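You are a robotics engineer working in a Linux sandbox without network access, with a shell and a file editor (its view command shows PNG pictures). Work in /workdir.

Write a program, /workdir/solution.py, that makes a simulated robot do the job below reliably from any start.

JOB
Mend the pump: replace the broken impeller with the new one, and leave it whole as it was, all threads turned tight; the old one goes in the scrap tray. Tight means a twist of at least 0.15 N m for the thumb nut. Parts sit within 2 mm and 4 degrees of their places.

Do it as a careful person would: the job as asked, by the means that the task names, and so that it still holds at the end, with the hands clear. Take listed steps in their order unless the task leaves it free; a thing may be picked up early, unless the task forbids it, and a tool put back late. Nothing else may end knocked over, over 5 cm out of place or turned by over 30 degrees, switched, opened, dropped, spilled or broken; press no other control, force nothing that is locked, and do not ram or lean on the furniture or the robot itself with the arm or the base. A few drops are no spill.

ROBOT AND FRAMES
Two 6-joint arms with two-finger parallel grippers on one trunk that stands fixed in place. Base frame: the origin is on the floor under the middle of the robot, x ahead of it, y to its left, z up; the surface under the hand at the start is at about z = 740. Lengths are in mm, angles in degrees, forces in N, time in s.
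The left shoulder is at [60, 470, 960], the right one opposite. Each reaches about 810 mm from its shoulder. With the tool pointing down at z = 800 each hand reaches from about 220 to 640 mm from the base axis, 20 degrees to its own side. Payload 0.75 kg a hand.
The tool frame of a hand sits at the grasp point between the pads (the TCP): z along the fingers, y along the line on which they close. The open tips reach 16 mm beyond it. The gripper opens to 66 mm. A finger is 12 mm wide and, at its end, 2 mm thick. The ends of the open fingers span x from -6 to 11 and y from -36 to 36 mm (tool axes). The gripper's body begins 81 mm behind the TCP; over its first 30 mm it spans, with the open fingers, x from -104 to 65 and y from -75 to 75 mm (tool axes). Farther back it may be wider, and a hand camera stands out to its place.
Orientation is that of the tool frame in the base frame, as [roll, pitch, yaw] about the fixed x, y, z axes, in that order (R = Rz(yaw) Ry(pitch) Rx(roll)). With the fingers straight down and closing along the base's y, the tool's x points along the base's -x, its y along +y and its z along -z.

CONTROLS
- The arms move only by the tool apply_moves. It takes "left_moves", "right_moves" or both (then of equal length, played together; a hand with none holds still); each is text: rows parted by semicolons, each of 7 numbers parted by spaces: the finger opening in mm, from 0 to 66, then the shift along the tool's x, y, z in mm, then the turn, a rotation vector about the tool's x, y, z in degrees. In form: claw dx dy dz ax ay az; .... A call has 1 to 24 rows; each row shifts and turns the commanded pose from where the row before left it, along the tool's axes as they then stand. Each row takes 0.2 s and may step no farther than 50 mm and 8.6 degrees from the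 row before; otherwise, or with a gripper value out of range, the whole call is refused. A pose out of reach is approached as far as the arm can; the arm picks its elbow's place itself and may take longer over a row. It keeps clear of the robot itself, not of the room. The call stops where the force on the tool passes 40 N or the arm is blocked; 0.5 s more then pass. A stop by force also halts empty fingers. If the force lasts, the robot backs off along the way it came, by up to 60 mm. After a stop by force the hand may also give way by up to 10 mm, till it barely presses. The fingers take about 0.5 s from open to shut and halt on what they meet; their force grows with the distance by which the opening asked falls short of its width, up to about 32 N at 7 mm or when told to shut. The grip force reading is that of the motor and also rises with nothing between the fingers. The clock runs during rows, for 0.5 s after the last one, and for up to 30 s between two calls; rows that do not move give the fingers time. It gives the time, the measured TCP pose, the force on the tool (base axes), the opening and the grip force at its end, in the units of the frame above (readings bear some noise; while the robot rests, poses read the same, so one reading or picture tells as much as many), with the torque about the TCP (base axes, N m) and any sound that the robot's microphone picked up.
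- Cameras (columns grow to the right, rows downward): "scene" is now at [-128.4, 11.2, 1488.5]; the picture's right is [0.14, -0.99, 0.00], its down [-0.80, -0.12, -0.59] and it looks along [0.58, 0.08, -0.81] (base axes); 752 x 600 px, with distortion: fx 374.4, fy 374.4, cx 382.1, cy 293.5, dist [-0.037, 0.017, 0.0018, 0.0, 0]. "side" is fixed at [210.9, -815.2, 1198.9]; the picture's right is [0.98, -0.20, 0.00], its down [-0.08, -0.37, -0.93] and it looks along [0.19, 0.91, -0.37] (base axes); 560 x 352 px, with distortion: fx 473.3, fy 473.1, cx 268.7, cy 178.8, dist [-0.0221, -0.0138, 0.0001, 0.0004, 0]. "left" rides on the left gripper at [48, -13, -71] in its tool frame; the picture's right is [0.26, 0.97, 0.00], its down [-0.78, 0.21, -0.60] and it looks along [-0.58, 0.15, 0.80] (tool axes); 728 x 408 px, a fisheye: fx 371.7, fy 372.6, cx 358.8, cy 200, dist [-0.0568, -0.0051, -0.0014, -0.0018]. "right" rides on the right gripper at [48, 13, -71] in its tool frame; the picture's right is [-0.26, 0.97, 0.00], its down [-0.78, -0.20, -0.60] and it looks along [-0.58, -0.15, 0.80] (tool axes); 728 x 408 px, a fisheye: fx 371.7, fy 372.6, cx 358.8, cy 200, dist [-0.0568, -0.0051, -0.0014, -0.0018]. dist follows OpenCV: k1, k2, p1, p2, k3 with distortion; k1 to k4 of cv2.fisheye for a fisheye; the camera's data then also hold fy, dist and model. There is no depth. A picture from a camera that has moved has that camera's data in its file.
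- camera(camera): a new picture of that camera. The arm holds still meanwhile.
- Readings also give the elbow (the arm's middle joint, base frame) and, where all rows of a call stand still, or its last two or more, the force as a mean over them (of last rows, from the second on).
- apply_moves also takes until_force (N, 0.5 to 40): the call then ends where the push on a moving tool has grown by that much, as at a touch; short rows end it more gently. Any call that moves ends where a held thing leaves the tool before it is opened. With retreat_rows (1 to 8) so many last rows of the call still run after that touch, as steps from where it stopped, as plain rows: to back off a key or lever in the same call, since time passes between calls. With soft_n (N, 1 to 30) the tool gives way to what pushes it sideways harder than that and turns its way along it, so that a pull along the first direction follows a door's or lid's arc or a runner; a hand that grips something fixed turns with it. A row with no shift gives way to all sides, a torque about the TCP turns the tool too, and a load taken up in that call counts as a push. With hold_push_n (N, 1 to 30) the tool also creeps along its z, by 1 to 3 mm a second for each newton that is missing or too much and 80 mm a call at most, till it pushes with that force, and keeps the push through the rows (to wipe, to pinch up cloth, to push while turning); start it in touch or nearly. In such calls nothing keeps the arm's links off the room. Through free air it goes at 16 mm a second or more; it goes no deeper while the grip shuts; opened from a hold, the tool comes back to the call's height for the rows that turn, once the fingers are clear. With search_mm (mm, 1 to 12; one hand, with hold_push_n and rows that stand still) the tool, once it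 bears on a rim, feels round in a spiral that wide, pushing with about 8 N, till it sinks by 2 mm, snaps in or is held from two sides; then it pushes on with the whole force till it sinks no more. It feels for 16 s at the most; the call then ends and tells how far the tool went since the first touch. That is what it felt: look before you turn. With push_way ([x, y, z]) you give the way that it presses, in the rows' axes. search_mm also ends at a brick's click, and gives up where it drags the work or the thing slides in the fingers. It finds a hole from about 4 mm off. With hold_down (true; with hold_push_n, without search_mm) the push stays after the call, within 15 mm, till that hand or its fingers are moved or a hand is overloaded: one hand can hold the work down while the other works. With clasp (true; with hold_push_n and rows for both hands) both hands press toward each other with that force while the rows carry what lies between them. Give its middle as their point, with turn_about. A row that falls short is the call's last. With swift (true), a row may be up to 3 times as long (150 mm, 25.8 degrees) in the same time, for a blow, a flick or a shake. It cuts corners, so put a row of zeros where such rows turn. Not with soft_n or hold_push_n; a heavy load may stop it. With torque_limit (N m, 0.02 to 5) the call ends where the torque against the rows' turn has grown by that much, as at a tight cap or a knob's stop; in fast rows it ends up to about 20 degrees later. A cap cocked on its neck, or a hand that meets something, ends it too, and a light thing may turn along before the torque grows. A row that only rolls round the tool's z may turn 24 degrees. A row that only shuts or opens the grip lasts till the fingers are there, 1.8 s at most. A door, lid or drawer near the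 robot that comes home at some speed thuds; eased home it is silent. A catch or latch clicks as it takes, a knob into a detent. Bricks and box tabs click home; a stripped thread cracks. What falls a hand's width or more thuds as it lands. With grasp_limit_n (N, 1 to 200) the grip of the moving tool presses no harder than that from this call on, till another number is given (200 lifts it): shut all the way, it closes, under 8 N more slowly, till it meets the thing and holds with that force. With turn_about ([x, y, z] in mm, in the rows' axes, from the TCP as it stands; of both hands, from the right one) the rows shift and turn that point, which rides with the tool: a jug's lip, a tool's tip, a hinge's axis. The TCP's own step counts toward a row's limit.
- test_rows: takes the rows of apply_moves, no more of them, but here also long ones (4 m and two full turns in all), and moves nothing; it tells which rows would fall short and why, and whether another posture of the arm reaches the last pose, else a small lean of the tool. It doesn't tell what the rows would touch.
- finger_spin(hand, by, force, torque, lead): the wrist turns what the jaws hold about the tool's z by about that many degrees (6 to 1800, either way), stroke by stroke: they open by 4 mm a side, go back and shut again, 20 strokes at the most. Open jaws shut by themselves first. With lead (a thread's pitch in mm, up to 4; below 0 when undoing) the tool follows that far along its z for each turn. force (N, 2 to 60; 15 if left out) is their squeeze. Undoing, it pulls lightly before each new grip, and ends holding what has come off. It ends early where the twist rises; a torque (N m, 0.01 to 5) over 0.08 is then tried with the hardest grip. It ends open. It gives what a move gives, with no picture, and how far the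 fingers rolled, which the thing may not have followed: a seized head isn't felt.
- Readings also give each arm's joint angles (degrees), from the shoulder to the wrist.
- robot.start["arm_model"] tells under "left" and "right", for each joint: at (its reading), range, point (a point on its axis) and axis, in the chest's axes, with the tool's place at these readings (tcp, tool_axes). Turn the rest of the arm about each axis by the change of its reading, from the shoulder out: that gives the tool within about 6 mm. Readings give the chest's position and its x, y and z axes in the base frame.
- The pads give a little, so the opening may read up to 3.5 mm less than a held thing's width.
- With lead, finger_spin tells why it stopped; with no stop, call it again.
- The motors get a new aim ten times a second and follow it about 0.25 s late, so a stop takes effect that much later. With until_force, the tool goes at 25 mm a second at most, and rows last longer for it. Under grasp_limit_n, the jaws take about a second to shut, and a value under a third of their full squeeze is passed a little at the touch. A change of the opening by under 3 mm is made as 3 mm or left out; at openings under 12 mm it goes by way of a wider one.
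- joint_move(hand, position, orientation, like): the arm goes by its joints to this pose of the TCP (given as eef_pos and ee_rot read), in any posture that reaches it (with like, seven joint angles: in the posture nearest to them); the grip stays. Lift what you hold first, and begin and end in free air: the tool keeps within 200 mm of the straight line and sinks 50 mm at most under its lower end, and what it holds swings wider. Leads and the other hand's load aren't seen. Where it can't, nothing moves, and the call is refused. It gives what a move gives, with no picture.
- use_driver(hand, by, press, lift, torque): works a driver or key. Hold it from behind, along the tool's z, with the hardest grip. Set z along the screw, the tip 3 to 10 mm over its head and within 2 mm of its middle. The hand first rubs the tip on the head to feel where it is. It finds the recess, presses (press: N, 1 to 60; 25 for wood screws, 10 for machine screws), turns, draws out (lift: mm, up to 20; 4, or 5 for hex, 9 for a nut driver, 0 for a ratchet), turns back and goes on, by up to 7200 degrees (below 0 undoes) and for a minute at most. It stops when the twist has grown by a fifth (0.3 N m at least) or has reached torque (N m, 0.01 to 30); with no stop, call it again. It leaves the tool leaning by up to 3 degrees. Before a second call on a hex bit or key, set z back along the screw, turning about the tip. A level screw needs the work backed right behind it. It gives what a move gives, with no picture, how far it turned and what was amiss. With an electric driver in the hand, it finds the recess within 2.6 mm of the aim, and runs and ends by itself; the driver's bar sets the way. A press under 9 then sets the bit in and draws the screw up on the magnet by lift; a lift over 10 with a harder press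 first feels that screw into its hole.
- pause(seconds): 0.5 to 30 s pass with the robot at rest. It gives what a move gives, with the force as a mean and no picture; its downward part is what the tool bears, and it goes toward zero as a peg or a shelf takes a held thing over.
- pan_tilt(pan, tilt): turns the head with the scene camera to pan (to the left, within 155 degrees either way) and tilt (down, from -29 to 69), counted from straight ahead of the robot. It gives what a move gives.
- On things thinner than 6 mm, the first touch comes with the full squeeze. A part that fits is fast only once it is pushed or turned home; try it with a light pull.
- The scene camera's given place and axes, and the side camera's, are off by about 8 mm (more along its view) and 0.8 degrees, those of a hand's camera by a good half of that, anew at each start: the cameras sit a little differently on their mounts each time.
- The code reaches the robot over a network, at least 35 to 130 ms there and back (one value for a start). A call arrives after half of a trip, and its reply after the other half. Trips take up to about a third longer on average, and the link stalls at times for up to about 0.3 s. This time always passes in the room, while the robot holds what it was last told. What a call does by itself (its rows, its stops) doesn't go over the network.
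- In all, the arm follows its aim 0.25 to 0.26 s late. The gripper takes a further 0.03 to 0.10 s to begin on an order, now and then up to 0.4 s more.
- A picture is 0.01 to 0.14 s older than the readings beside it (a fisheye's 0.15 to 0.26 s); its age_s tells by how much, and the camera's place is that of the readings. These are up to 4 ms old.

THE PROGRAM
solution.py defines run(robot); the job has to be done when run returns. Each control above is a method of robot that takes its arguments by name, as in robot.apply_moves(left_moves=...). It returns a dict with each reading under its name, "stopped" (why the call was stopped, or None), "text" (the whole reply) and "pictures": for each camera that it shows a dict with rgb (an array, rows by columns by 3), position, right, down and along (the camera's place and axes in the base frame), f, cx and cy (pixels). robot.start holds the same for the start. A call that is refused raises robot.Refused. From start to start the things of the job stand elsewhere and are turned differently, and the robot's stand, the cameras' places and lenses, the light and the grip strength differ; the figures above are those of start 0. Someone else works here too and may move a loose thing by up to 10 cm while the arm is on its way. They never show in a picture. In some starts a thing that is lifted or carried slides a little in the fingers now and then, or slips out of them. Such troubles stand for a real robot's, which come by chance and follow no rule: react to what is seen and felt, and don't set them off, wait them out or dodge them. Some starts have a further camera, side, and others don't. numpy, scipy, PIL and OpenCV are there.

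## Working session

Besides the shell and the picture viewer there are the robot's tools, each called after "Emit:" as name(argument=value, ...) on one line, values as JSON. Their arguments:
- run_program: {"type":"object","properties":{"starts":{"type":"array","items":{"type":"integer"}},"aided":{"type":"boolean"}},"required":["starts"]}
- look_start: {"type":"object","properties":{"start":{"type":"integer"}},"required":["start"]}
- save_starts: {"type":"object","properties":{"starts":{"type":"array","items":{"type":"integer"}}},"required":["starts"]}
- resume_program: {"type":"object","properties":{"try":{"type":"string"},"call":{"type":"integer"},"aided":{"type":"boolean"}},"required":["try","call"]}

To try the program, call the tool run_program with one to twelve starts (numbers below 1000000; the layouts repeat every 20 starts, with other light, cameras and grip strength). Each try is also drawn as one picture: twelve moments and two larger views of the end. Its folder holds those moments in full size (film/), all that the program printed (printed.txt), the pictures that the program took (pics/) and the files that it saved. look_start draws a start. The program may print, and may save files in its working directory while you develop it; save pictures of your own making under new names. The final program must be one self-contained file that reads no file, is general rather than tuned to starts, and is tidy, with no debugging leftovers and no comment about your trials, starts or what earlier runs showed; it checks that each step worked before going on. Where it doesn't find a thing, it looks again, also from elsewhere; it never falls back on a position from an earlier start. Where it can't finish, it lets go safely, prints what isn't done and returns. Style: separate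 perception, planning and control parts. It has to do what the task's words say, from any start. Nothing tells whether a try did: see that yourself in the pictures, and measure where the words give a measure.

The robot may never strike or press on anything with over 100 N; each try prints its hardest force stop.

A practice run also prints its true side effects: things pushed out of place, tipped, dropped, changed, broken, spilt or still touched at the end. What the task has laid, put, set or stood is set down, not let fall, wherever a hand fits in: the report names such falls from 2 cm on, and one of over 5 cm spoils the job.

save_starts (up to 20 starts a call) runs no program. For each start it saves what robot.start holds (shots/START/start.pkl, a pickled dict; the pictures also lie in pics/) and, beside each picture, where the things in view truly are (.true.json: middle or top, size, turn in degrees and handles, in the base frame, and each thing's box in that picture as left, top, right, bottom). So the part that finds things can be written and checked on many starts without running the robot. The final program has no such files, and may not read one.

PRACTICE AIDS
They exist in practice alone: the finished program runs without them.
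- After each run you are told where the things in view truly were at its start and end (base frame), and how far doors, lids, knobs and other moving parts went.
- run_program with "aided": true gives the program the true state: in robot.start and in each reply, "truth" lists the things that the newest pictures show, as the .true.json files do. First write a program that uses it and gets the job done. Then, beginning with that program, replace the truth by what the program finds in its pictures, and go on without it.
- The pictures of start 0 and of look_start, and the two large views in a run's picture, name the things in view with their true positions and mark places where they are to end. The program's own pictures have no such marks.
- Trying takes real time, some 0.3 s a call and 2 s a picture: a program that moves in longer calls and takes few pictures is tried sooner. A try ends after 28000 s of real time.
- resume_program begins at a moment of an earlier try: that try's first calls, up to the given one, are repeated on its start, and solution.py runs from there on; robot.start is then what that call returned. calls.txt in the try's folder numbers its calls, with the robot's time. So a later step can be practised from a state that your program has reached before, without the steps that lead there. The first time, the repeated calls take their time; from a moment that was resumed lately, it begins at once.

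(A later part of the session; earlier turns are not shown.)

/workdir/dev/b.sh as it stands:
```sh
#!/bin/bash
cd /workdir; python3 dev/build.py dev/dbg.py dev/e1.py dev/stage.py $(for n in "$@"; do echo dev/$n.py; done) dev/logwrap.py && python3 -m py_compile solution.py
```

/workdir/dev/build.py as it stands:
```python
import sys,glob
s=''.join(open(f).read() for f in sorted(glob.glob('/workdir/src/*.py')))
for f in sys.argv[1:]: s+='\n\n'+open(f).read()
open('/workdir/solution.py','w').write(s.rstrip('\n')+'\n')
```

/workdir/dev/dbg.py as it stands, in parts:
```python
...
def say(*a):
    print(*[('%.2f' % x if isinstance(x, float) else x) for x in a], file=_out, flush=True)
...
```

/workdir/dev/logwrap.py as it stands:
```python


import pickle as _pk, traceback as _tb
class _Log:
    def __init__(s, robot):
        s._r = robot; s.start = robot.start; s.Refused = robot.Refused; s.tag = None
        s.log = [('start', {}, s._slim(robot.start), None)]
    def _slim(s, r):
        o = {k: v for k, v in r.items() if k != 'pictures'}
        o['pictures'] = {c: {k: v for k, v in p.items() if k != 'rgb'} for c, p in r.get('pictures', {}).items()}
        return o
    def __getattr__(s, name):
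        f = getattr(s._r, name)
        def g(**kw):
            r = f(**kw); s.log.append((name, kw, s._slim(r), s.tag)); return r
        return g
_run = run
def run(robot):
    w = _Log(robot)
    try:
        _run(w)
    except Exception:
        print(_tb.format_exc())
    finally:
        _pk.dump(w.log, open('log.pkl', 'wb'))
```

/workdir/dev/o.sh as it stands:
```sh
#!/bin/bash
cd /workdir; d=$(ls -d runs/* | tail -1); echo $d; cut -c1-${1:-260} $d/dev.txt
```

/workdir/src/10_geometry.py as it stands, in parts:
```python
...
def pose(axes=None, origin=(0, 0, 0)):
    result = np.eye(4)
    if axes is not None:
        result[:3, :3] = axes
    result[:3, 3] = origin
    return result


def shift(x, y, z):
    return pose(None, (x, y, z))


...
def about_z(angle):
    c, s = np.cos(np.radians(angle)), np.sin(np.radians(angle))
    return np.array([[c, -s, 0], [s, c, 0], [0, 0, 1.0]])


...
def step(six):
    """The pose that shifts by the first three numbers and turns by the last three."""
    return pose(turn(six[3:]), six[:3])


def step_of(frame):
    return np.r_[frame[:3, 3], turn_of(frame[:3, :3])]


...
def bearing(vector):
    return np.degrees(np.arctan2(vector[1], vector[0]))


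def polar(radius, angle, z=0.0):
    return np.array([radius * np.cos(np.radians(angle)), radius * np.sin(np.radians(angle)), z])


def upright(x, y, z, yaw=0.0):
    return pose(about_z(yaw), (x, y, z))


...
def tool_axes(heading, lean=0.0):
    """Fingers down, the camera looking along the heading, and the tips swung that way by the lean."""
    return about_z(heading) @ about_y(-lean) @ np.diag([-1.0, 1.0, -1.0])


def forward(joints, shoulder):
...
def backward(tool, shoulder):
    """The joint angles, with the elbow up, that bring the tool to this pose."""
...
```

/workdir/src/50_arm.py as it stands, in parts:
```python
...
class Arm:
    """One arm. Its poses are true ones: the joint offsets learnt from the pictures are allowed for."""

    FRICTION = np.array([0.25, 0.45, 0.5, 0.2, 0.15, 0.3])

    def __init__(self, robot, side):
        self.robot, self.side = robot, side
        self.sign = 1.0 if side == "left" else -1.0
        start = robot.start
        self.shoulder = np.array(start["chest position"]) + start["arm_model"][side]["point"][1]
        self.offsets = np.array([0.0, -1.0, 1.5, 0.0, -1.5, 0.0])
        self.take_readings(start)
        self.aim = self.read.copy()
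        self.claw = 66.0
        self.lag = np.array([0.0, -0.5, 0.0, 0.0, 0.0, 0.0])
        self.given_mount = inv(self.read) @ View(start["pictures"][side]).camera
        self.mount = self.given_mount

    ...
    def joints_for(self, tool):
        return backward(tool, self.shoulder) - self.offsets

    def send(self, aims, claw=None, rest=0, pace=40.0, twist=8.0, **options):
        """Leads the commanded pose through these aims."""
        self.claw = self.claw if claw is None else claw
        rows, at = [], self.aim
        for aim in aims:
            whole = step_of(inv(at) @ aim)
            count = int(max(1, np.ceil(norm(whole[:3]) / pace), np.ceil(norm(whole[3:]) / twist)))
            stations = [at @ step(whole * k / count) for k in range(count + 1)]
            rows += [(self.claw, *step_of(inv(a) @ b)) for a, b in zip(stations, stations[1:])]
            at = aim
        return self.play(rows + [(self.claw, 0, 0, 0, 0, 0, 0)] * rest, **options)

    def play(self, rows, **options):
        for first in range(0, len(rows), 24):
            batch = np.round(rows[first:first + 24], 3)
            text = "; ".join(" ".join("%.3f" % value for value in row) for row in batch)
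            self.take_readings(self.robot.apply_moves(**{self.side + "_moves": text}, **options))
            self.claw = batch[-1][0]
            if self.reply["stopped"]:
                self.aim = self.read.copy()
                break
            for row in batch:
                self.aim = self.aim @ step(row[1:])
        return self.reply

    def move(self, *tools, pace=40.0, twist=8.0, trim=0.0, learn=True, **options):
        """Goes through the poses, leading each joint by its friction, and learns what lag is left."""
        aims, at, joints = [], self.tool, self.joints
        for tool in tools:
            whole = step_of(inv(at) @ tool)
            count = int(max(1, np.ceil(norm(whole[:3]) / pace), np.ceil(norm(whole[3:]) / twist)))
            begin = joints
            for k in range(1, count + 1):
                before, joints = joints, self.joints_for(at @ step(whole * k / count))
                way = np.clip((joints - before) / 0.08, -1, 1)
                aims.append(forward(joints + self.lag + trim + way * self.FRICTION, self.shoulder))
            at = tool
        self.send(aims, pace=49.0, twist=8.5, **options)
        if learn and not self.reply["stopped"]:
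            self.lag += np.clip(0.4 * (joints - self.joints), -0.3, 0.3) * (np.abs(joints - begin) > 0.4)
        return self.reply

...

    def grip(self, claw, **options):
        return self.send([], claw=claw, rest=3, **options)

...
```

```bash
cd /workdir && dev/o.sh
```

```text
runs/021_start7
540 out  elbow 47.7 dq [-0.14 -0.37  0.67  0.3  -0.11  0.1 ] dp [-2.18 -0.28  0.  ] dr 0.20 F [-11.56  -1.3    0.3 ]  4.40
540 down elbow 50.3 dq [-0.15 -0.16 -0.75  0.31  0.31  0.07] dp [ 2.83 -0.41  5.3 ] dr -0.60 F [0.77 0.74 2.8 ]  6.20
540 rest elbow 50.3 dq [-0.14 -0.06 -0.81  0.31  0.37  0.08] dp [ 2.74 -0.3   4.7 ] dr -0.50 F [-0.14  0.71  2.3 ]  8.80
540 up   elbow 47.7 dq [-0.17  1.41  0.27  0.41  0.12 -0.05] dp [ -3.68  -0.24 -14.6 ] dr 1.80 F [ 0.75 -0.57 -3.6 ]  10.50
540 down elbow 50.3 dq [-0.17 -0.35 -0.44  0.41  0.28  0.02] dp [ 1.74 -0.22  5.5 ] dr -0.50 F [2.36 0.6  3.2 ]  12.30
540 up   elbow 47.7 dq [-0.17  1.44  0.14  0.41  0.22 -0.04] dp [ -3.47  -0.16 -14.2 ] dr 1.80 F [ 0.98 -0.29 -4.4 ]  14.10
560 out  elbow 37.5 dq [-0.15 -0.5   0.93  0.4  -0.14  0.  ] dp [-2.69 -0.07  0.  ] dr 0.30 F [-13.15   0.05  -0.5 ]  15.00
560 down elbow 40.7 dq [-0.17  0.08 -0.87  0.41  0.49 -0.04] dp [ 2.01 -0.28  3.7 ] dr -0.30 F [-0.92 -0.22  2.2 ]  16.80
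560 rest elbow 40.7 dq [-0.13  0.04 -0.66  0.41  0.32 -0.  ] dp [1.75 0.14 3.  ] dr -0.30 F [-2.19  0.19  1.8 ]  19.40
560 up   elbow 37.5 dq [-0.15  1.46  0.36  0.4   0.09  0.01] dp [ -3.89  -0.07 -16.  ] dr 1.90 F [ 0.57 -0.35 -3.4 ]  21.10
560 down elbow 40.7 dq [-0.15  0.08 -0.96  0.41  0.48 -0.03] dp [ 2.43 -0.12  4.2 ] dr -0.40 F [ 3.14 -0.78  2.1 ]  22.90
560 up   elbow 37.5 dq [-0.13  1.29  0.66  0.41 -0.15  0.03] dp [ -4.07   0.15 -16.  ] dr 1.80 F [ 2.79 -0.24 -3.7 ]  24.70
570 out  elbow 31.2 dq [-0.13 -0.1   0.19  0.4   0.21 -0.05] dp [-1.32  0.14 -0.  ] dr 0.30 F [-15.81  -0.62  -0.9 ]  25.50
570 down elbow 34.9 dq [-0.14 -0.07 -0.79  0.4   0.36  0.01] dp [2.18 0.03 4.8 ] dr -0.50 F [ 2.59 -0.23  3.2 ]  27.20
570 rest elbow 34.9 dq [-0.12 -0.04 -0.64  0.4   0.28  0.02] dp [1.79 0.17 3.7 ] dr -0.40 F [2.43 0.19 2.3 ]  29.80
570 up   elbow 31.2 dq [-0.1   1.3  -0.34  0.4   0.35 -0.02] dp [ -1.7    0.37 -11.1 ] dr 1.30 F [-2.    0.07 -2.7 ]  31.60
570 down elbow 34.9 dq [-0.1  -0.07 -0.61  0.4   0.28  0.04] dp [1.71 0.37 3.9 ] dr -0.40 F [ 2.12 -0.99  2.5 ]  33.30
570 up   elbow 31.2 dq [-0.13  1.27 -0.3   0.4   0.44 -0.05] dp [ -2.13   0.11 -11.  ] dr 1.40 F [-5.22  0.05 -3.2 ]  35.10
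578 out  elbow 25.2 dq [-0.1   0.1  -0.21  0.4   0.31 -0.  ] dp [-0.47  0.37  0.1 ] dr 0.20 F [-16.21   0.61  -2.2 ]  35.90
578 down elbow 29.5 dq [-0.08  0.03 -1.14  0.4   0.72 -0.02] dp [1.96 0.56 5.7 ] dr -0.40 F [ 0.77 -0.37  2.5 ]  37.60
578 rest elbow 29.5 dq [-0.09  0.12 -1.1   0.4   0.69 -0.02] dp [1.75 0.47 4.6 ] dr -0.30 F [-2.72 -0.06  1.6 ]  40.20
578 up   elbow 25.2 dq [-0.09  1.19 -0.36  0.4   0.37  0.01] dp [ -1.67   0.47 -10.1 ] dr 1.20 F [-4.92  0.03 -2.3 ]  42.10
578 down elbow 29.5 dq [-0.12  0.13 -1.23  0.4   0.6  -0.05] dp [2.53 0.2  5.1 ] dr -0.50 F [ 1.17 -0.4   3.8 ]  43.90
578 up   elbow 25.2 dq [-0.07  1.28 -0.17  0.4   0.39  0.02] dp [ -2.55   0.65 -12.  ] dr 1.50 F [-4.43  0.99 -2.6 ]  45.60
584 out  elbow 19.4 dq [-0.1   0.04 -0.17  0.4   0.33  0.02] dp [-0.65  0.36  0.5 ] dr 0.20 F [-16.74   0.26  -2.3 ]  46.50
584 down elbow 24.8 dq [-0.1  -0.15 -0.68  0.4   0.33 -0.02] dp [1.66 0.36 5.1 ] dr -0.50 F [1.73 0.25 2.7 ]  48.20
584 rest elbow 24.8 dq [-0.09  0.12 -1.06  0.4   0.54 -0.01] dp [1.87 0.44 4.3 ] dr -0.40 F [1.01 0.11 2.7 ]  50.80
584 up   elbow 19.4 dq [-0.08  0.82 -0.42  0.4   0.41  0.04] dp [-1.13  0.6  -6.1 ] dr 0.80 F [-9.88 -0.44 -2.3 ]  52.60
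584 down elbow 24.8 dq [-0.08  0.18 -1.38  0.4   0.7   0.  ] dp [2.38 0.59 5.4 ] dr -0.50 F [ 1.08 -0.3   3.5 ]  54.40
584 up   elbow 19.4 dq [-0.06  1.2  -1.07  0.4   0.77  0.06] dp [-0.81  0.77 -6.6 ] dr 0.90 F [-9.33  0.01 -1.7 ]  56.10
590 out  elbow 11.1 dq [-0.1   1.85 -3.03  0.4   2.18 -0.04] dp [-1.42  0.4  -3.3 ] dr 1.00 F [-7.54 -0.14 -0.4 ]  56.90
590 down elbow 18.8 dq [-0.09  0.81 -2.61  0.4   1.3   0.01] dp [2.99 0.42 5.3 ] dr -0.50 F [1.63 0.26 2.5 ]  58.70
590 rest elbow 18.8 dq [-0.06  1.14 -2.97  0.4   1.53  0.05] dp [2.82 0.73 3.8 ] dr -0.30 F [0.93 0.32 2.2 ]  61.20
590 up   elbow 11.1 dq [-0.09  2.55 -2.77  0.4   1.42 -0.04] dp [ -0.52   0.42 -11.9 ] dr 1.20 F [-2.14 -0.32 -2.4 ]  63.00
590 down elbow 18.8 dq [-0.07  0.77 -1.8   0.4   0.93  0.03] dp [1.61 0.64 1.5 ] dr -0.10 F [ 4.97 -0.54  1.7 ]  64.80
590 up   elbow 11.1 dq [-0.09  2.59 -3.5   0.4   1.71 -0.04] dp [ 0.49  0.44 -8.5 ] dr 0.80 F [ 1.79 -0.16 -1.9 ]  66.50
594 out  elbow 0.0 dq [-0.05 -2.32  5.62  0.4  -2.5   0.01] dp [-3.58  0.84 -5.1 ] dr 0.80 F [-6.17 -0.56 -0.3 ]  67.40
594 down elbow 13.5 dq [-0.09 -1.52  2.87  0.4  -1.15  0.02] dp [-2.81  0.48  0.7 ] dr 0.20 F [-1.34  0.72  0.6 ]  69.20
594 rest elbow 13.5 dq [-0.08 -1.45  2.75  0.4  -1.1   0.03] dp [-2.7   0.57  0.6 ] dr 0.20 F [-5.52 -0.02  0.1 ]  71.80
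594 up   elbow 0.0 dq [-0.05 -2.17  4.63  0.41 -2.26  0.02] dp [-1.97  0.9  -1.6 ] dr 0.20 F [-5.49  0.38  0.  ]  73.50
594 down elbow 13.5 dq [-0.06 -1.54  2.54  0.4  -1.21  0.05] dp [-1.48  0.76  2.6 ] dr -0.20 F [ 1.05 -0.59  2.6 ]  75.30
594 up   elbow 0.0 dq [-0.06 -3.11  7.8   0.4  -4.19  0.09] dp [-2.58  0.76 -8.3 ] dr 0.50 F [ 5.96  0.48 -0.5 ]  77.00
```

```bash
cd /workdir
python3 - <<'EOF'
s=open('src/50_arm.py').read()
s=s.replace('''    FRICTION = np.array([0.25, 0.45, 0.5, 0.2, 0.15, 0.3])

''','')
s=s.replace("        self.lag = np.array([0.0, -0.5, 0.0, 0.0, 0.0, 0.0])\n","        self.lead = np.array([[-0.25, -1.1, -0.4, -0.2, -0.15, -0.3], [0.25, 0.0, 0.5, 0.2, 0.15, 0.3]])\n")
a=s.index('    def move('); b=s.index('    def grip(')
s=s[:a]+'''    def led(self, joints, way):
        """The pose to command so that joints that turn this way (-1 to 1) come to rest at these angles."""
        return forward(joints + self.lead.mean(0) + way * (self.lead[1] - self.lead[0]) / 2, self.shoulder)

    def move(self, *tools, pace=40.0, twist=8.0, learn=0.3, **options):
        """Goes through the poses, leading each joint by its friction, and learns from what is missed."""
        aims, at, joints = [], self.tool, self.joints
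        for tool in tools:
            whole = step_of(inv(at) @ tool)
            count = int(max(1, np.ceil(norm(whole[:3]) / pace), np.ceil(norm(whole[3:]) / twist)))
            begin = joints
            for k in range(1, count + 1):
                before, joints = joints, self.joints_for(at @ step(whole * k / count))
                way = np.clip((joints - before) / 0.04, -1, 1)
                aims.append(self.led(joints, way))
            at = tool
        self.send(aims, pace=49.0, twist=8.5, **options)
        if learn and not self.halted:
            self.learn_lead(joints, np.sign(way) * (np.abs(joints - begin) > 0.3) * (np.abs(way) == 1), learn)
        return self.reply

    def learn_lead(self, wanted, way, gain):
        goal, weights = inv(forward(wanted, self.shoulder)), np.array([1, 1, 1, 1.2, 1.2, 1.2])
        slopes = np.stack([step_of(goal @ forward(wanted + 0.01 * axis, self.shoulder)) * weights
                           for axis in np.eye(6)], 1) / 0.01 * np.abs(way)
        change = -np.linalg.solve(slopes.T @ slopes + 0.3 * np.eye(6), slopes.T @ (step_of(goal @ self.read) * weights))
        self.lead += gain * np.clip(change, -1, 1) * np.array([way < 0, way > 0])
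        self.lead = np.clip(self.lead, -2.5, 2.5)

    def relax(self):
        """Takes the lead off the joints, so that they neither creep nor push."""
        self.send([self.led(self.joints, 0)])

    def swoop(self, tool, learn=0.0, height=12.0):
        """Comes down onto the pose, always in the same way, so that every joint ends as it did before."""
        aside = polar(7.0, bearing(tool[:3, 3] - self.shoulder) + 90, height)
        self.move(shift(*aside) @ tool, pace=8, learn=learn)
        self.move(tool, pace=5, learn=learn)
        return self.tool[:3, 3] - tool[:3, 3]

    def settle(self, tool, within=0.6, height=2.0, tries=10):
        """Swoops again and again till the tool rests near enough."""
        for attempt in range(tries):
            error, slack = self.swoop(tool, learn=max(0.8 - 0.15 * attempt, 0.35)), 1 + 0.08 * attempt
            if norm(error[:2]) < within * slack and abs(error[2]) < height * slack:
                break
        return np.r_[error, attempt]

'''+s[b:]
s=s.replace('''            if self.reply["stopped"]:
                self.aim''','''            self.halted = self.reply["stopped"] or "out of reach" in self.reply["text"]
            if self.halted:
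                self.aim''')
s=s.replace("        self.claw = 66.0\n","        self.claw = 66.0\n        self.halted = False\n")
open('src/50_arm.py','w').write(s)
EOF
cat > dev/e12.py <<'EOF'
def run(robot):
    for side in ('right', 'left'):
        A = Arm(robot, side); A.offsets[:] = 0; az = -A.sign * 5
        def at(r, z, lean=0): return pose(tool_axes(az, lean), A.shoulder * (1, 1, 0) + polar(r, az, z))
        A.move(at(400, 1000), at(500, 900))
        for r, lean in ((500, 0), (580, 0), (640, 17)) if side == 'right' else ((540, 0),):
            T = at(r, 865, lean); A.move(at(r, 885, lean)); rel = lambda G: about_z(-az) @ (A.tool[:3, 3] - G[:3, 3])
            E = []
            for k in range(7): A.swoop(T, learn=max(0.8 - 0.15 * k, 0.35)); E.append(rel(T))
            say(side, r, 'swoops', *np.round(E, 1)); say('   lead', *A.lead)
            D = shift(0, 0, -8) @ T; a, b, c = [], [], []
            for k in range(4):
                A.swoop(T, learn=.3); e0 = rel(T); A.move(D, pace=4, learn=0); a.append(rel(D) - e0 * (1, 1, 0))
                e0 = rel(D); A.relax(); U = shift(0, 0, 16) @ A.tool; A.move(U, pace=4, learn=0); c.append(rel(U))
                A.swoop(D); b.append(rel(D))
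            say('   restart', *np.round(a, 1)); say('   contin ', *np.round(b, 1)); say('   lift   ', *np.round(c, 1))
EOF
dev/b.sh e12
```

```text
(no output)
```

Emit:
run_program(starts=[7,11], aided=true)

```text
start 7: the program ran to its end; ended at 195 s after 174 calls; force stops 0; side effects: none; picture: runs/022_start7/film.png
truly, at the start (base frame, mm): pump motor middle [425.0, -45.0, 784.0], turned -80.0 degrees; pump cover middle [437.0, -45.0, 835.0], turned -80.0 degrees; new impeller middle [485.0, 201.0, 757.0], turned -54.0 degrees; thumb nut middle [476.0, -36.0, 831.0], turned -80.0 degrees; thumb nut middle [395.0, -2.0, 831.0], turned -80.0 degrees; thumb nut middle [411.0, -95.0, 831.0], turned -80.0 degrees; scrap tray top [383.0, -234.0, 744.0], turned 106.0 degrees; scrap tray middle [383.0, -234.0, 755.0], turned -74.0 degrees; brown plug middle [436.0, -468.0, 770.0], turned -90.0 degrees; blue plug middle [474.0, -468.0, 770.0], turned -90.0 degrees; green plug middle [398.0, -468.0, 770.0], turned -90.0 degrees; brown parts board middle [450.0, 190.0, 749.0], turned -90.0 degrees; black plug middle [360.0, -468.0, 770.0], turned -90.0 degrees; pump leaflet middle [754.0, -135.0, 873.0], turned -86.0 degrees
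truly, at the end (base frame, mm): pump motor middle [425.0, -45.0, 784.0], turned -80.0 degrees; pump cover middle [437.0, -45.0, 835.0], turned -80.0 degrees; new impeller middle [485.0, 201.0, 757.0], turned -54.0 degrees; thumb nut middle [476.0, -36.0, 831.0], turned -80.0 degrees; thumb nut middle [395.0, -2.0, 831.0], turned -80.0 degrees; thumb nut middle [411.0, -95.0, 831.0], turned -80.0 degrees; scrap tray top [383.0, -234.0, 744.0], turned 106.0 degrees; folded work shorts middle [462.0, 487.0, 764.0], turned -89.0 degrees; folded work shorts middle [452.0, 482.0, 748.0], turned -91.0 degrees; blue plug middle [474.0, -468.0, 770.0], turned -90.0 degrees; blue work shorts middle [764.0, 236.0, 774.0], its own corners (two of the hem, then the upper outer ends) [[718.0, 247.0, 741.0], [727.0, 117.0, 741.0], [831.0, 118.0, 745.0], [857.0, 266.0, 742.0]], the middle of its top edge [784.0, 161.0, 741.0], 18% lying open; brown plug middle [436.0, -468.0, 770.0], turned -90.0 degrees; pump leaflet middle [754.0, -135.0, 873.0], turned -86.0 degrees; brown parts board middle [450.0, 190.0, 749.0], turned -90.0 degrees; green plug middle [398.0, -468.0, 770.0], turned -90.0 degrees; black plug middle [360.0, -468.0, 770.0], turned -90.0 degrees

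start 11: the program ran to its end; ended at 204 s after 174 calls; force stops 0; side effects: none; picture: runs/022_start11/film.png
truly, at the start (base frame, mm): pump motor middle [550.0, -130.0, 784.0], turned -41.0 degrees; pump cover middle [560.0, -122.0, 835.0], turned -41.0 degrees; new impeller middle [494.0, 127.0, 757.0], turned 122.0 degrees; thumb nut middle [584.0, -91.0, 831.0], turned -41.0 degrees; thumb nut middle [500.0, -116.0, 831.0], turned -41.0 degrees; thumb nut middle [572.0, -177.0, 831.0], turned -41.0 degrees; scrap tray top [543.0, -339.0, 744.0], turned 66.0 degrees; brown parts board middle [450.0, 90.0, 749.0], turned -90.0 degrees; scrap tray middle [543.0, -339.0, 755.0], turned -114.0 degrees; black plug middle [360.0, -568.0, 770.0], turned -90.0 degrees; green plug middle [398.0, -568.0, 770.0], turned -90.0 degrees
truly, at the end (base frame, mm): pump motor middle [550.0, -130.0, 784.0], turned -41.0 degrees; pump cover middle [560.0, -122.0, 835.0], turned -41.0 degrees; new impeller middle [494.0, 127.0, 757.0], turned 122.0 degrees; thumb nut middle [584.0, -91.0, 831.0], turned -41.0 degrees; thumb nut middle [500.0, -116.0, 831.0], turned -41.0 degrees; thumb nut middle [572.0, -177.0, 831.0], turned -41.0 degrees; scrap tray top [543.0, -339.0, 744.0], turned 66.0 degrees; folded work shorts middle [462.0, 387.0, 764.0], turned -89.0 degrees; folded work shorts middle [453.0, 382.0, 748.0], turned -91.0 degrees; pump leaflet middle [769.0, -244.0, 873.0], turned -90.0 degrees; scrap tray middle [543.0, -339.0, 755.0], turned -114.0 degrees; blue plug middle [474.0, -568.0, 770.0], turned -90.0 degrees; brown plug middle [436.0, -568.0, 770.0], turned -90.0 degrees; green plug middle [398.0, -568.0, 770.0], turned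 -90.0 degrees; blue work shorts middle [764.0, 136.0, 774.0], its own corners (two of the hem, then the upper outer ends) [[718.0, 146.0, 741.0], [727.0, 17.0, 741.0], [831.0, 18.0, 745.0], [857.0, 166.0, 742.0]], the middle of its top edge [784.0, 60.0, 741.0], 18% lying open; black plug middle [360.0, -568.0, 770.0], turned -90.0 degrees
```

```bash
cd /workdir && cat runs/022*/dev.txt
```

```text
right 500 swoops [-0.2  2.2 -0. ] [ 0.3  2.6 -0.8] [ 0.6 -0.6  0.1] [-1.1  2.  -0.9] [ 0.9 -0.4 -0.7] [-0.1 -3.6  0.1] [-0.2 -1.4 -0.2]
   lead [-0.43 -1.52 -0.17 -0.98 -0.31 -0.13] [ 0.19 -0.    0.53  0.2  -0.17  0.39]
   restart [ 0.  -1.8  0.1] [ 0.5 -0.2  1. ] [-0.1  3.3 -0.2] [ 0.8 -0.4  0.5]
   contin  [ 0.3 -0.5  0.2] [0.3 0.2 0.2] [-0.1  0.8 -0.4] [ 0.1  1.5 -0.4]
   lift    [-0.2  0.1  0.6] [-0.8  0.3 -0.7] [-0.7  0.7 -0.3] [-0.3  1.6 -1.5]
right 580 swoops [0.1 0.9 1.2] [-0.2 -1.  -1.5] [-1.4  1.  -4. ] [ 1.  -1.1  4.6] [ 2.4 -0.5  7.4] [-0.3  1.4  0.2] [ 0.   1.5 -0.8]
   lead [-0.6  -1.2  -0.55 -0.86 -0.54 -0.47] [0.23 0.03 0.88 0.2  0.34 0.33]
   restart [-0.9  0.8 -3.8] [-0.6 -0.1 -1.2] [ 0.4  1.3 -1.9] [-0.8  2.9 -1.6]
   contin  [-1.5  0.8 -5. ] [ 0.3  1.8 -1. ] [ 1.2 -0.6  2. ] [-2.1 -1.1 -4.6]
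   lift    [-0.1  0.4  2.7] [1.6 1.4 5.7] [-0.6  0.2 -1.4] [-0.4  1.7 -0. ]
right 640 swoops [-0.7 -0.4 -3.7] [-1.5  2.9 -2.6] [0.3 0.6 0.2] [ 0.9 -0.2  0.1] [ 0.1 -2.1  0.7] [-0.8  1.7 -2.5] [ 0.8 -0.2  1.9]
   lead [-0.64 -1.89 -0.16 -0.87 -0.29 -0.48] [ 0.18 -0.05  0.34 -0.   -0.1   0.27]
   restart [ 1.8 -4.1  2.7] [-2.6  1.3 -2.9] [0.2 4.8 3.6] [ 0.6  0.1 -1.6]
   contin  [1.3 0.3 2.1] [0.2 0.6 0.2] [1.  0.9 4.7] [2.  0.2 4.8]
   lift    [-0.2  0.  -0.2] [-0.2  0.  -1.4] [-0.2  0.  -0.8] [1.9 0.2 4.8]
left 540 swoops [-0.7 -0.  -1.7] [ 0.   0.1 -0.6] [ 0.1 -0.5  0.9] [ 1.4 -0.3 -0.4] [-0.5 -1.8 -0.2] [-0.6 -0.1 -0.8] [0.1 0.3 0.2]
   lead [-0.29 -1.71 -0.73 -0.2  -0.04 -0.5 ] [ 0.3  -0.05  0.06  1.45  0.07  0.07]
   restart [0.2 1.3 0.5] [-0.6  3.2 -0.3] [-0.2 -5.4  0.2] [0.4 4.4 0.1]
   contin  [-0.1 -0.2 -0.5] [-0.1 -2.7 -0.3] [-0.4 -0.9 -0.2] [ 0.1  1.1 -0.9]
   lift    [-0.6 -0.9 -0.2] [-0.2 -1.2  0.1] [-0.3 -0.6 -0.5] [ 0.  -1.6  0.8]
right 500 swoops [-0.7  0.7  0.4] [ 0.2  0.2 -0.5] [ 0.3 -0.7 -0.2] [ 0.5 -0.6  0. ] [ 0.9 -1.  -0.1] [0.2 0.7 0.4] [-0.   0.8  0. ]
   lead [-0.25 -1.2  -0.45 -0.53 -0.09 -0.26] [ 0.27  0.32  0.45  0.2  -0.03  0.41]
   restart [ 0.3 -1.3 -0.2] [-0.5 -1.3 -0.6] [ 0.4 -0.2 -0.5] [-0.5 -0.7 -0.2]
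   contin  [ 0.2 -0.4 -1. ] [ 0.4  0.7 -0.9] [-0.4 -0.4 -0.2] [-0.4  0.8 -0.4]
   lift    [-0.5  1.1  0. ] [-0.   0.9  0.5] [ 0.7  1.1 -0.2] [0.  1.2 0.8]
right 580 swoops [0.5 0.1 1.2] [ 0.9 -0.6  2.8] [ 0.4 -1.1  4.1] [ 0.   0.1 -0.2] [-0.4 -0.  -2.3] [ 0.8 -0.5  2.6] [0.8 0.9 3.6]
   lead [-0.23 -0.93 -0.2  -0.57 -0.72 -0.29] [0.26 0.29 1.52 0.2  0.16 0.23]
   restart [-0.8 -0.4 -6.8] [2.3 0.6 3. ] [-0.8 -0.2 -6.5] [ 0.3 -0.   2.4]
   contin  [-0.6 -0.1 -5.1] [-0.1 -1.1 -1.1] [ 0.6 -0.8 -0.7] [-0.6 -0.7 -6.4]
   lift    [-0.9  0.9 -2.7] [-1.1  0.7 -2.4] [0.9 1.2 1.1] [ 0.1  1.  -0.7]
right 640 swoops [ 0.   1.  -3.8] [1.1 1.3 3.8] [ 0.6 -1.9 -0.7] [1.1 1.1 8.9] [-1.5  0.5 -5.8] [-0.2 -0.4  2.8] [ 2.6 -0.7  7.8]
   lead [-0.18 -1.8   0.01 -0.65 -0.73 -0.4 ] [ 0.42  0.17  1.34 -0.05 -0.11  0.43]
   restart [-0.1 -0.2 -4.7] [ 0.3 -0.5  3.6] [-2.4 -0.2 -4.2] [ 0.1 -0.2 -5.4]
   contin  [ 0.4 -0.7  0.3] [ 0.9 -1.5  6.1] [0.6 1.4 0.6] [1.6 0.3 4. ]
   lift    [0.7 0.5 0.4] [2.4 1.2 4.7] [-0.3  0.1  0.1] [ 0.   0.1 -1.7]
left 540 swoops [-0.9 -0.7 -0.3] [1.2 0.1 1. ] [-0.8 -3.3 -2.7] [ 0.5 -1.4  0.2] [0.3 1.4 0.8] [1.2 0.6 1.6] [ 0.6 -2.   0.9]
   lead [-0.22 -1.66 -0.44  0.25 -0.27 -0.42] [ 0.27  0.    0.54  1.18 -0.    0.05]
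   restart [-0.4 -2.9 -0.4] [-0.1  0.6 -1.6] [1.5 0.5 0.6] [0.7 1.8 0.1]
   contin  [-1.7 -0.8 -0.2] [-0.4  0.7 -0.6] [ 0.3 -0.6  0. ] [ 0.3 -0.  -0.6]
   lift    [ 0.  -0.1  0.9] [-0.3 -0.   0.7] [ 0.4 -0.1 -0.8] [ 0.1 -0.3 -0. ]
```

```bash
cd /workdir && cat > dev/e12.py <<'EOF'
def run(robot):
    rng = np.random.default_rng(0); data = []
    A = Arm(robot, 'right'); A.offsets[:] = 0; az = 5
    def at(r, z, lean=0): return pose(tool_axes(az, lean), A.shoulder * (1, 1, 0) + polar(r, az, z))
    A.send([at(400, 1000), at(500, 900)])
    for r in (520, 578):
        q0 = backward(at(r, 870), A.shoulder); A.send([at(r, 890)], pace=15)
        sg = np.array([1, -1, -1, 1, 1, 1.0])
        for amp in (1.5, 3.0):
            for rows in (1, 3, 6, 14):
                E, P = [], []
                for k in range(7):
                    q = q0 + rng.normal(0, .1, 6); d = amp * sg * (1, 1, 1.2, 1, 1.5, 1)
                    A.send([forward(q + d * s, A.shoulder) for s in (.5, 1)], pace=49)
                    A.send([forward(q + d * s, A.shoulder) for s in np.linspace(1, 0, rows + 1)[1:]], pace=49, twist=8.5)
                    E.append(A.joints - q); P.append(about_z(-az) @ (A.read[:3, 3] - A.aim[:3, 3]))
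                E, P = np.array(E)[1:], np.array(P)[1:]
                say(r, amp, rows, 'mean', E.mean(0), 'sd', E.std(0, ddof=1), 'P', P.mean(0).round(1), P.std(0, ddof=1))
EOF
dev/b.sh e12
```

```text
(no output)
```

Emit:
run_program(starts=[7], aided=true)

```text
start 7: the program ran to its end; ended at 320 s after 227 calls; force stops 0; side effects: none; picture: runs/023_start7/film.png
truly, at the start (base frame, mm): pump motor middle [425.0, -45.0, 784.0], turned -80.0 degrees; pump cover middle [437.0, -45.0, 835.0], turned -80.0 degrees; new impeller middle [485.0, 201.0, 757.0], turned -54.0 degrees; thumb nut middle [476.0, -36.0, 831.0], turned -80.0 degrees; thumb nut middle [395.0, -2.0, 831.0], turned -80.0 degrees; thumb nut middle [411.0, -95.0, 831.0], turned -80.0 degrees; scrap tray top [383.0, -234.0, 744.0], turned 106.0 degrees; scrap tray middle [383.0, -234.0, 755.0], turned -74.0 degrees; brown plug middle [436.0, -468.0, 770.0], turned -90.0 degrees; blue plug middle [474.0, -468.0, 770.0], turned -90.0 degrees; green plug middle [398.0, -468.0, 770.0], turned -90.0 degrees; brown parts board middle [450.0, 190.0, 749.0], turned -90.0 degrees; black plug middle [360.0, -468.0, 770.0], turned -90.0 degrees; pump leaflet middle [754.0, -135.0, 873.0], turned -86.0 degrees
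truly, at the end (base frame, mm): pump motor middle [425.0, -45.0, 784.0], turned -80.0 degrees; pump cover middle [437.0, -45.0, 835.0], turned -80.0 degrees; new impeller middle [485.0, 201.0, 757.0], turned -54.0 degrees; thumb nut middle [476.0, -36.0, 831.0], turned -80.0 degrees; thumb nut middle [395.0, -2.0, 831.0], turned -80.0 degrees; thumb nut middle [411.0, -95.0, 831.0], turned -80.0 degrees; scrap tray top [383.0, -234.0, 744.0], turned 106.0 degrees; blue plug middle [474.0, -468.0, 770.0], turned -90.0 degrees; brown plug middle [436.0, -468.0, 770.0], turned -90.0 degrees; green plug middle [398.0, -468.0, 770.0], turned -90.0 degrees; brown parts board middle [450.0, 190.0, 749.0], turned -90.0 degrees; black plug middle [360.0, -468.0, 770.0], turned -90.0 degrees; pump leaflet middle [754.0, -135.0, 873.0], turned -86.0 degrees; scrap tray middle [383.0, -234.0, 755.0], turned -74.0 degrees
```

```bash
cd /workdir && dev/o.sh
```

```text
runs/023_start7
520 1.50 1 mean [ 0.11 -0.31 -0.48  0.72  0.17  0.21] sd [0.07 0.08 0.16 0.11 0.11 0.18] P [2.3 3.4 5.3] [0.37 0.96 0.27]
520 1.50 3 mean [ 0.15 -0.32 -0.25  0.66  0.09  0.19] sd [0.11 0.14 0.27 0.08 0.24 0.2 ] P [1.4 3.5 4.2] [0.98 0.76 1.67]
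520 1.50 6 mean [ 0.14 -0.33 -0.25  0.74  0.1   0.07] sd [0.1  0.12 0.27 0.17 0.3  0.09] P [1.4 3.8 4.3] [0.9  0.52 0.73]
520 1.50 14 mean [ 0.11 -0.38 -0.15  0.74 -0.05 -0.01] sd [0.09 0.06 0.18 0.19 0.23 0.2 ] P [1.5 3.4 4.2] [0.52 0.35 0.61]
520 3.00 1 mean [-0.   -0.53 -0.2   0.71 -0.05  0.02] sd [0.12 0.08 0.25 0.15 0.22 0.21] P [1.9 2.3 5.8] [0.52 0.85 0.99]
520 3.00 3 mean [ 0.04 -0.57 -0.2   0.64  0.02 -0.06] sd [0.07 0.05 0.11 0.1  0.16 0.19] P [1.8 2.5 6.2] [0.24 0.54 0.78]
520 3.00 6 mean [ 0.01 -0.52 -0.13  0.74 -0.12 -0.  ] sd [0.05 0.12 0.24 0.14 0.2  0.29] P [1.9 2.6 5.5] [0.43 0.55 0.63]
520 3.00 14 mean [ 0.12 -0.59 -0.05  0.7  -0.2  -0.03] sd [0.09 0.08 0.14 0.12 0.12 0.23] P [1.9 3.5 5.7] [0.34 0.51 0.24]
578 1.50 1 mean [-0.08 -0.05 -0.58  0.74  0.16 -0.03] sd [0.08 0.15 0.5  0.07 0.41 0.07] P [1.7 1.8 3.6] [0.64 1.04 2.39]
578 1.50 3 mean [ 0.03 -0.27 -0.26  0.67  0.11  0.08] sd [0.07 0.14 0.22 0.09 0.12 0.11] P [1.  2.7 4. ] [0.43 0.92 1.4 ]
578 1.50 6 mean [ 0.05 -0.1  -0.38  0.62  0.22 -0.04] sd [0.04 0.19 0.39 0.12 0.39 0.08] P [0.8 2.7 3. ] [0.62 0.52 1.66]
578 1.50 14 mean [-0.03 -0.34  0.07  0.49 -0.05 -0.21] sd [0.1  0.2  0.58 0.1  0.43 0.16] P [0.4 1.4 3. ] [0.83 0.84 2.42]
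578 3.00 1 mean [-0.32 -0.39 -0.72  0.5   0.34  0.03] sd [0.06 0.39 0.81 0.07 0.38 0.11] P [ 2.1 -1.5  7.7] [1.28 0.75 1.49]
578 3.00 3 mean [-0.21 -0.76 -0.3   0.49  0.23 -0.11] sd [0.1  0.44 0.92 0.09 0.54 0.14] P [ 1.4 -0.4  9.2] [1.06 0.94 1.  ]
578 3.00 6 mean [-0.16 -0.59 -0.32  0.42  0.25 -0.18] sd [0.09 0.22 0.41 0.12 0.35 0.15] P [ 1.2 -0.2  7.7] [0.65 0.62 1.29]
578 3.00 14 mean [-0.01 -0.35 -0.7   0.43  0.53 -0.11] sd [0.05 0.23 0.45 0.11 0.27 0.09] P [1.3 1.4 7.2] [1.23 0.66 2.39]
```

```bash
cd /workdir
python3 - <<'EOF'
s=open('src/50_arm.py').read()
s=s.replace("        self.lead = np.array([[-0.25, -1.1, -0.4, -0.2, -0.15, -0.3], [0.25, 0.0, 0.5, 0.2, 0.15, 0.3]])\n","        self.lead = np.array([[-0.25, -1.2, -0.4, 0.0, -0.15, -0.3], [0.25, 0.1, 0.5, 0.0, 0.15, 0.3]])\n        self.wanted = self.joints\n")
a=s.index('    def move('); b=s.index('    def grip(')
s=s[:a]+'''    def aims_to(self, tool, pace, twist=8.0):
        """The poses to command for a straight way to the tool pose, each joint led by its friction."""
        aims, at = [], forward(self.wanted + self.offsets, self.shoulder)
        whole = step_of(inv(at) @ tool)
        count = int(max(1, np.ceil(norm(whole[:3]) / pace), np.ceil(norm(whole[3:]) / twist)))
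        for k in range(1, count + 1):
            before, self.wanted = self.wanted, self.joints_for(at @ step(whole * k / count))
            self.way = np.clip((self.wanted - before) * count / 0.25, -1, 1)
            aims.append(self.led(self.wanted, self.way))
        return aims

    def move(self, *tools, pace=40.0, twist=8.0, learn=0.0, **options):
        self.send([aim for tool in tools for aim in self.aims_to(tool, pace, twist)], **options)
        if learn and not self.halted:
            self.learn_lead(self.way, learn)
        return self.reply

    def learn_lead(self, way, gain):
        """Shifts the leads of the joints that turned this way so as to make up for what the tool missed."""
        way = np.sign(way) * (np.abs(way) > 0.6) * (1, 1, 1, 0, 1, 1)
        goal, weights = inv(forward(self.wanted, self.shoulder)), np.array([1, 1, 1, 0.4, 1.0, 1.0])
        slopes = np.stack([step_of(goal @ forward(self.wanted + 0.01 * axis, self.shoulder)) * weights
                           for axis in np.eye(6)], 1) / 0.01 * np.abs(way)
        missed = step_of(goal @ self.read) * weights
        change = -np.linalg.solve(slopes.T @ slopes + 0.4 * np.eye(6), slopes.T @ missed)
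        self.lead = np.clip(self.lead + gain * np.clip(change, -1, 1) * np.array([way < 0, way > 0]), -2.5, 2.5)

    def relax(self):
        """Takes the lead off the joints, so that they neither creep nor push."""
        self.wanted = self.joints
        self.send([self.led(self.wanted, 0)])

    def swoop(self, tool, learn=0.0, height=18.0):
        """Comes down onto the pose, always in the same way, so that every joint ends as it did before."""
        above = shift(0, 0, height) @ tool
        aside = pose(None, self.shoulder) @ upright(0, 0, 0, 1.5) @ pose(None, -self.shoulder) @ above
        aims = self.aims_to(above, 9) + self.aims_to(aside, 20)
        aims += aims[-1:] + self.aims_to(above, 5)
        sideways = self.way
        self.send(aims + aims[-1:] + self.aims_to(tool, 4))
        if learn and not self.halted:
            self.learn_lead(np.r_[sideways[0], self.way[1:]], learn)
        return self.tool[:3, 3] - tool[:3, 3]

    def dip(self, depth):
        """Goes down with the shoulder joint alone."""
        self.wanted = self.joints
        aims, angle = [], np.degrees(depth / norm((self.tool[:3, 3] - self.shoulder)[:2]))
        for _ in range(4):
            self.wanted = self.wanted + (0, angle / 4, 0, 0, 0, 0)
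            aims.append(self.led(self.wanted, np.array([0, 1, 0, 0, 0, 0])))
        return self.send(aims)

    def settle(self, tool, within=0.6, height=2.0, tries=10):
        """Swoops again and again till the tool rests near enough."""
        for attempt in range(tries):
            error, slack = self.swoop(tool, learn=max(0.8 / (1 + attempt), 0.25)), 1 + 0.08 * attempt
            if norm(error[:2]) < within * slack and abs(error[2]) < height * slack:
                break
        return np.r_[error, attempt]

'''+s[b:]
s=s.replace("def send(self, aims, claw=None, rest=0, pace=40.0, twist=8.0, **options):","def send(self, aims, claw=None, rest=0, pace=49.0, twist=8.5, **options):")
s=s.replace("                self.aim = self.read.copy()\n                break","                self.aim, self.wanted = self.read.copy(), self.joints\n                break")
open('src/50_arm.py','w').write(s)
EOF
cat > dev/e12.py <<'EOF'
def run(robot):
    for side in ('right', 'left'):
        A = Arm(robot, side); A.offsets[:] = 0; az = -A.sign * 5
        def at(r, z, lean=0): return pose(tool_axes(az, lean), A.shoulder * (1, 1, 0) + polar(r, az, z))
        A.move(at(400, 1000), at(500, 900))
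        for r, lean in ((500, 0), (560, 0), (578, 0), (610, 12), (646, 23)) if side == 'right' else ((540, 0),):
            T = at(r, 865, lean); A.move(at(r, 885, lean)); rel = lambda G: about_z(-az) @ (A.tool[:3, 3] - G[:3, 3])
            E, D = [], []
            for k in range(12):
                A.swoop(T, learn=max(0.8 / (1 + k), 0.25)); E.append(rel(T))
                if k > 6:
                    G = A.tool; A.dip(7); d = rel(G); D.append((d[0] + d[2] * (G[2, 3] - 960) / r, d[1], d[2]))
            E = np.array(E); say(side, r, 'first', *E[:3].round(1), 'mean', E[3:].mean(0), 'sd', E[3:].std(0), 'lead', *A.lead.round(1))
            say('   dips', *np.round(D, 1))
EOF
dev/b.sh e12
```

```text
(no output)
```

Emit:
run_program(starts=[7,11], aided=true)

```text
start 7: the program ran to its end; ended at 297 s after 110 calls; force stops 0; side effects: none; picture: runs/024_start7/film.png
truly, at the start (base frame, mm): pump motor middle [425.0, -45.0, 784.0], turned -80.0 degrees; pump cover middle [437.0, -45.0, 835.0], turned -80.0 degrees; new impeller middle [485.0, 201.0, 757.0], turned -54.0 degrees; thumb nut middle [476.0, -36.0, 831.0], turned -80.0 degrees; thumb nut middle [395.0, -2.0, 831.0], turned -80.0 degrees; thumb nut middle [411.0, -95.0, 831.0], turned -80.0 degrees; scrap tray top [383.0, -234.0, 744.0], turned 106.0 degrees; scrap tray middle [383.0, -234.0, 755.0], turned -74.0 degrees; brown plug middle [436.0, -468.0, 770.0], turned -90.0 degrees; blue plug middle [474.0, -468.0, 770.0], turned -90.0 degrees; green plug middle [398.0, -468.0, 770.0], turned -90.0 degrees; brown parts board middle [450.0, 190.0, 749.0], turned -90.0 degrees; black plug middle [360.0, -468.0, 770.0], turned -90.0 degrees; pump leaflet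 middle [754.0, -135.0, 873.0], turned -86.0 degrees
truly, at the end (base frame, mm): pump motor middle [425.0, -45.0, 784.0], turned -80.0 degrees; pump cover middle [437.0, -45.0, 835.0], turned -80.0 degrees; new impeller middle [485.0, 201.0, 757.0], turned -54.0 degrees; thumb nut middle [476.0, -36.0, 831.0], turned -80.0 degrees; thumb nut middle [395.0, -2.0, 831.0], turned -80.0 degrees; thumb nut middle [411.0, -95.0, 831.0], turned -80.0 degrees; scrap tray top [383.0, -234.0, 744.0], turned 106.0 degrees; folded work shorts middle [462.0, 487.0, 764.0], turned -89.0 degrees; folded work shorts middle [452.0, 482.0, 748.0], turned -91.0 degrees; blue plug middle [474.0, -468.0, 770.0], turned -90.0 degrees; blue work shorts middle [764.0, 236.0, 774.0], its own corners (two of the hem, then the upper outer ends) [[718.0, 247.0, 741.0], [727.0, 117.0, 741.0], [831.0, 118.0, 745.0], [857.0, 266.0, 742.0]], the middle of its top edge [784.0, 161.0, 741.0], 18% lying open; brown plug middle [436.0, -468.0, 770.0], turned -90.0 degrees; pump leaflet middle [754.0, -135.0, 873.0], turned -86.0 degrees; brown parts board middle [450.0, 190.0, 749.0], turned -90.0 degrees; green plug middle [398.0, -468.0, 770.0], turned -90.0 degrees; black plug middle [360.0, -468.0, 770.0], turned -90.0 degrees

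start 11: the program ran to its end; ended at 304 s after 110 calls; force stops 0; side effects: none; picture: runs/024_start11/film.png
truly, at the start (base frame, mm): pump motor middle [550.0, -130.0, 784.0], turned -41.0 degrees; pump cover middle [560.0, -122.0, 835.0], turned -41.0 degrees; new impeller middle [494.0, 127.0, 757.0], turned 122.0 degrees; thumb nut middle [584.0, -91.0, 831.0], turned -41.0 degrees; thumb nut middle [500.0, -116.0, 831.0], turned -41.0 degrees; thumb nut middle [572.0, -177.0, 831.0], turned -41.0 degrees; scrap tray top [543.0, -339.0, 744.0], turned 66.0 degrees; brown parts board middle [450.0, 90.0, 749.0], turned -90.0 degrees; scrap tray middle [543.0, -339.0, 755.0], turned -114.0 degrees; black plug middle [360.0, -568.0, 770.0], turned -90.0 degrees; green plug middle [398.0, -568.0, 770.0], turned -90.0 degrees
truly, at the end (base frame, mm): pump motor middle [550.0, -130.0, 784.0], turned -41.0 degrees; pump cover middle [560.0, -122.0, 835.0], turned -41.0 degrees; new impeller middle [494.0, 127.0, 757.0], turned 122.0 degrees; thumb nut middle [584.0, -91.0, 831.0], turned -41.0 degrees; thumb nut middle [500.0, -116.0, 831.0], turned -41.0 degrees; thumb nut middle [572.0, -177.0, 831.0], turned -41.0 degrees; scrap tray top [543.0, -339.0, 744.0], turned 66.0 degrees; folded work shorts middle [462.0, 387.0, 764.0], turned -89.0 degrees; folded work shorts middle [453.0, 382.0, 748.0], turned -91.0 degrees; pump leaflet middle [769.0, -244.0, 873.0], turned -90.0 degrees; scrap tray middle [543.0, -339.0, 755.0], turned -114.0 degrees; blue plug middle [474.0, -568.0, 770.0], turned -90.0 degrees; brown plug middle [436.0, -568.0, 770.0], turned -90.0 degrees; blue work shorts middle [764.0, 136.0, 774.0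], its own corners (two of the hem, then the upper outer ends) [[718.0, 146.0, 741.0], [727.0, 17.0, 741.0], [831.0, 18.0, 745.0], [857.0, 166.0, 742.0]], the middle of its top edge [784.0, 60.0, 741.0], 18% lying open; green plug middle [398.0, -568.0, 770.0], turned -90.0 degrees; brown parts board middle [450.0, 90.0, 749.0], turned -90.0 degrees
```

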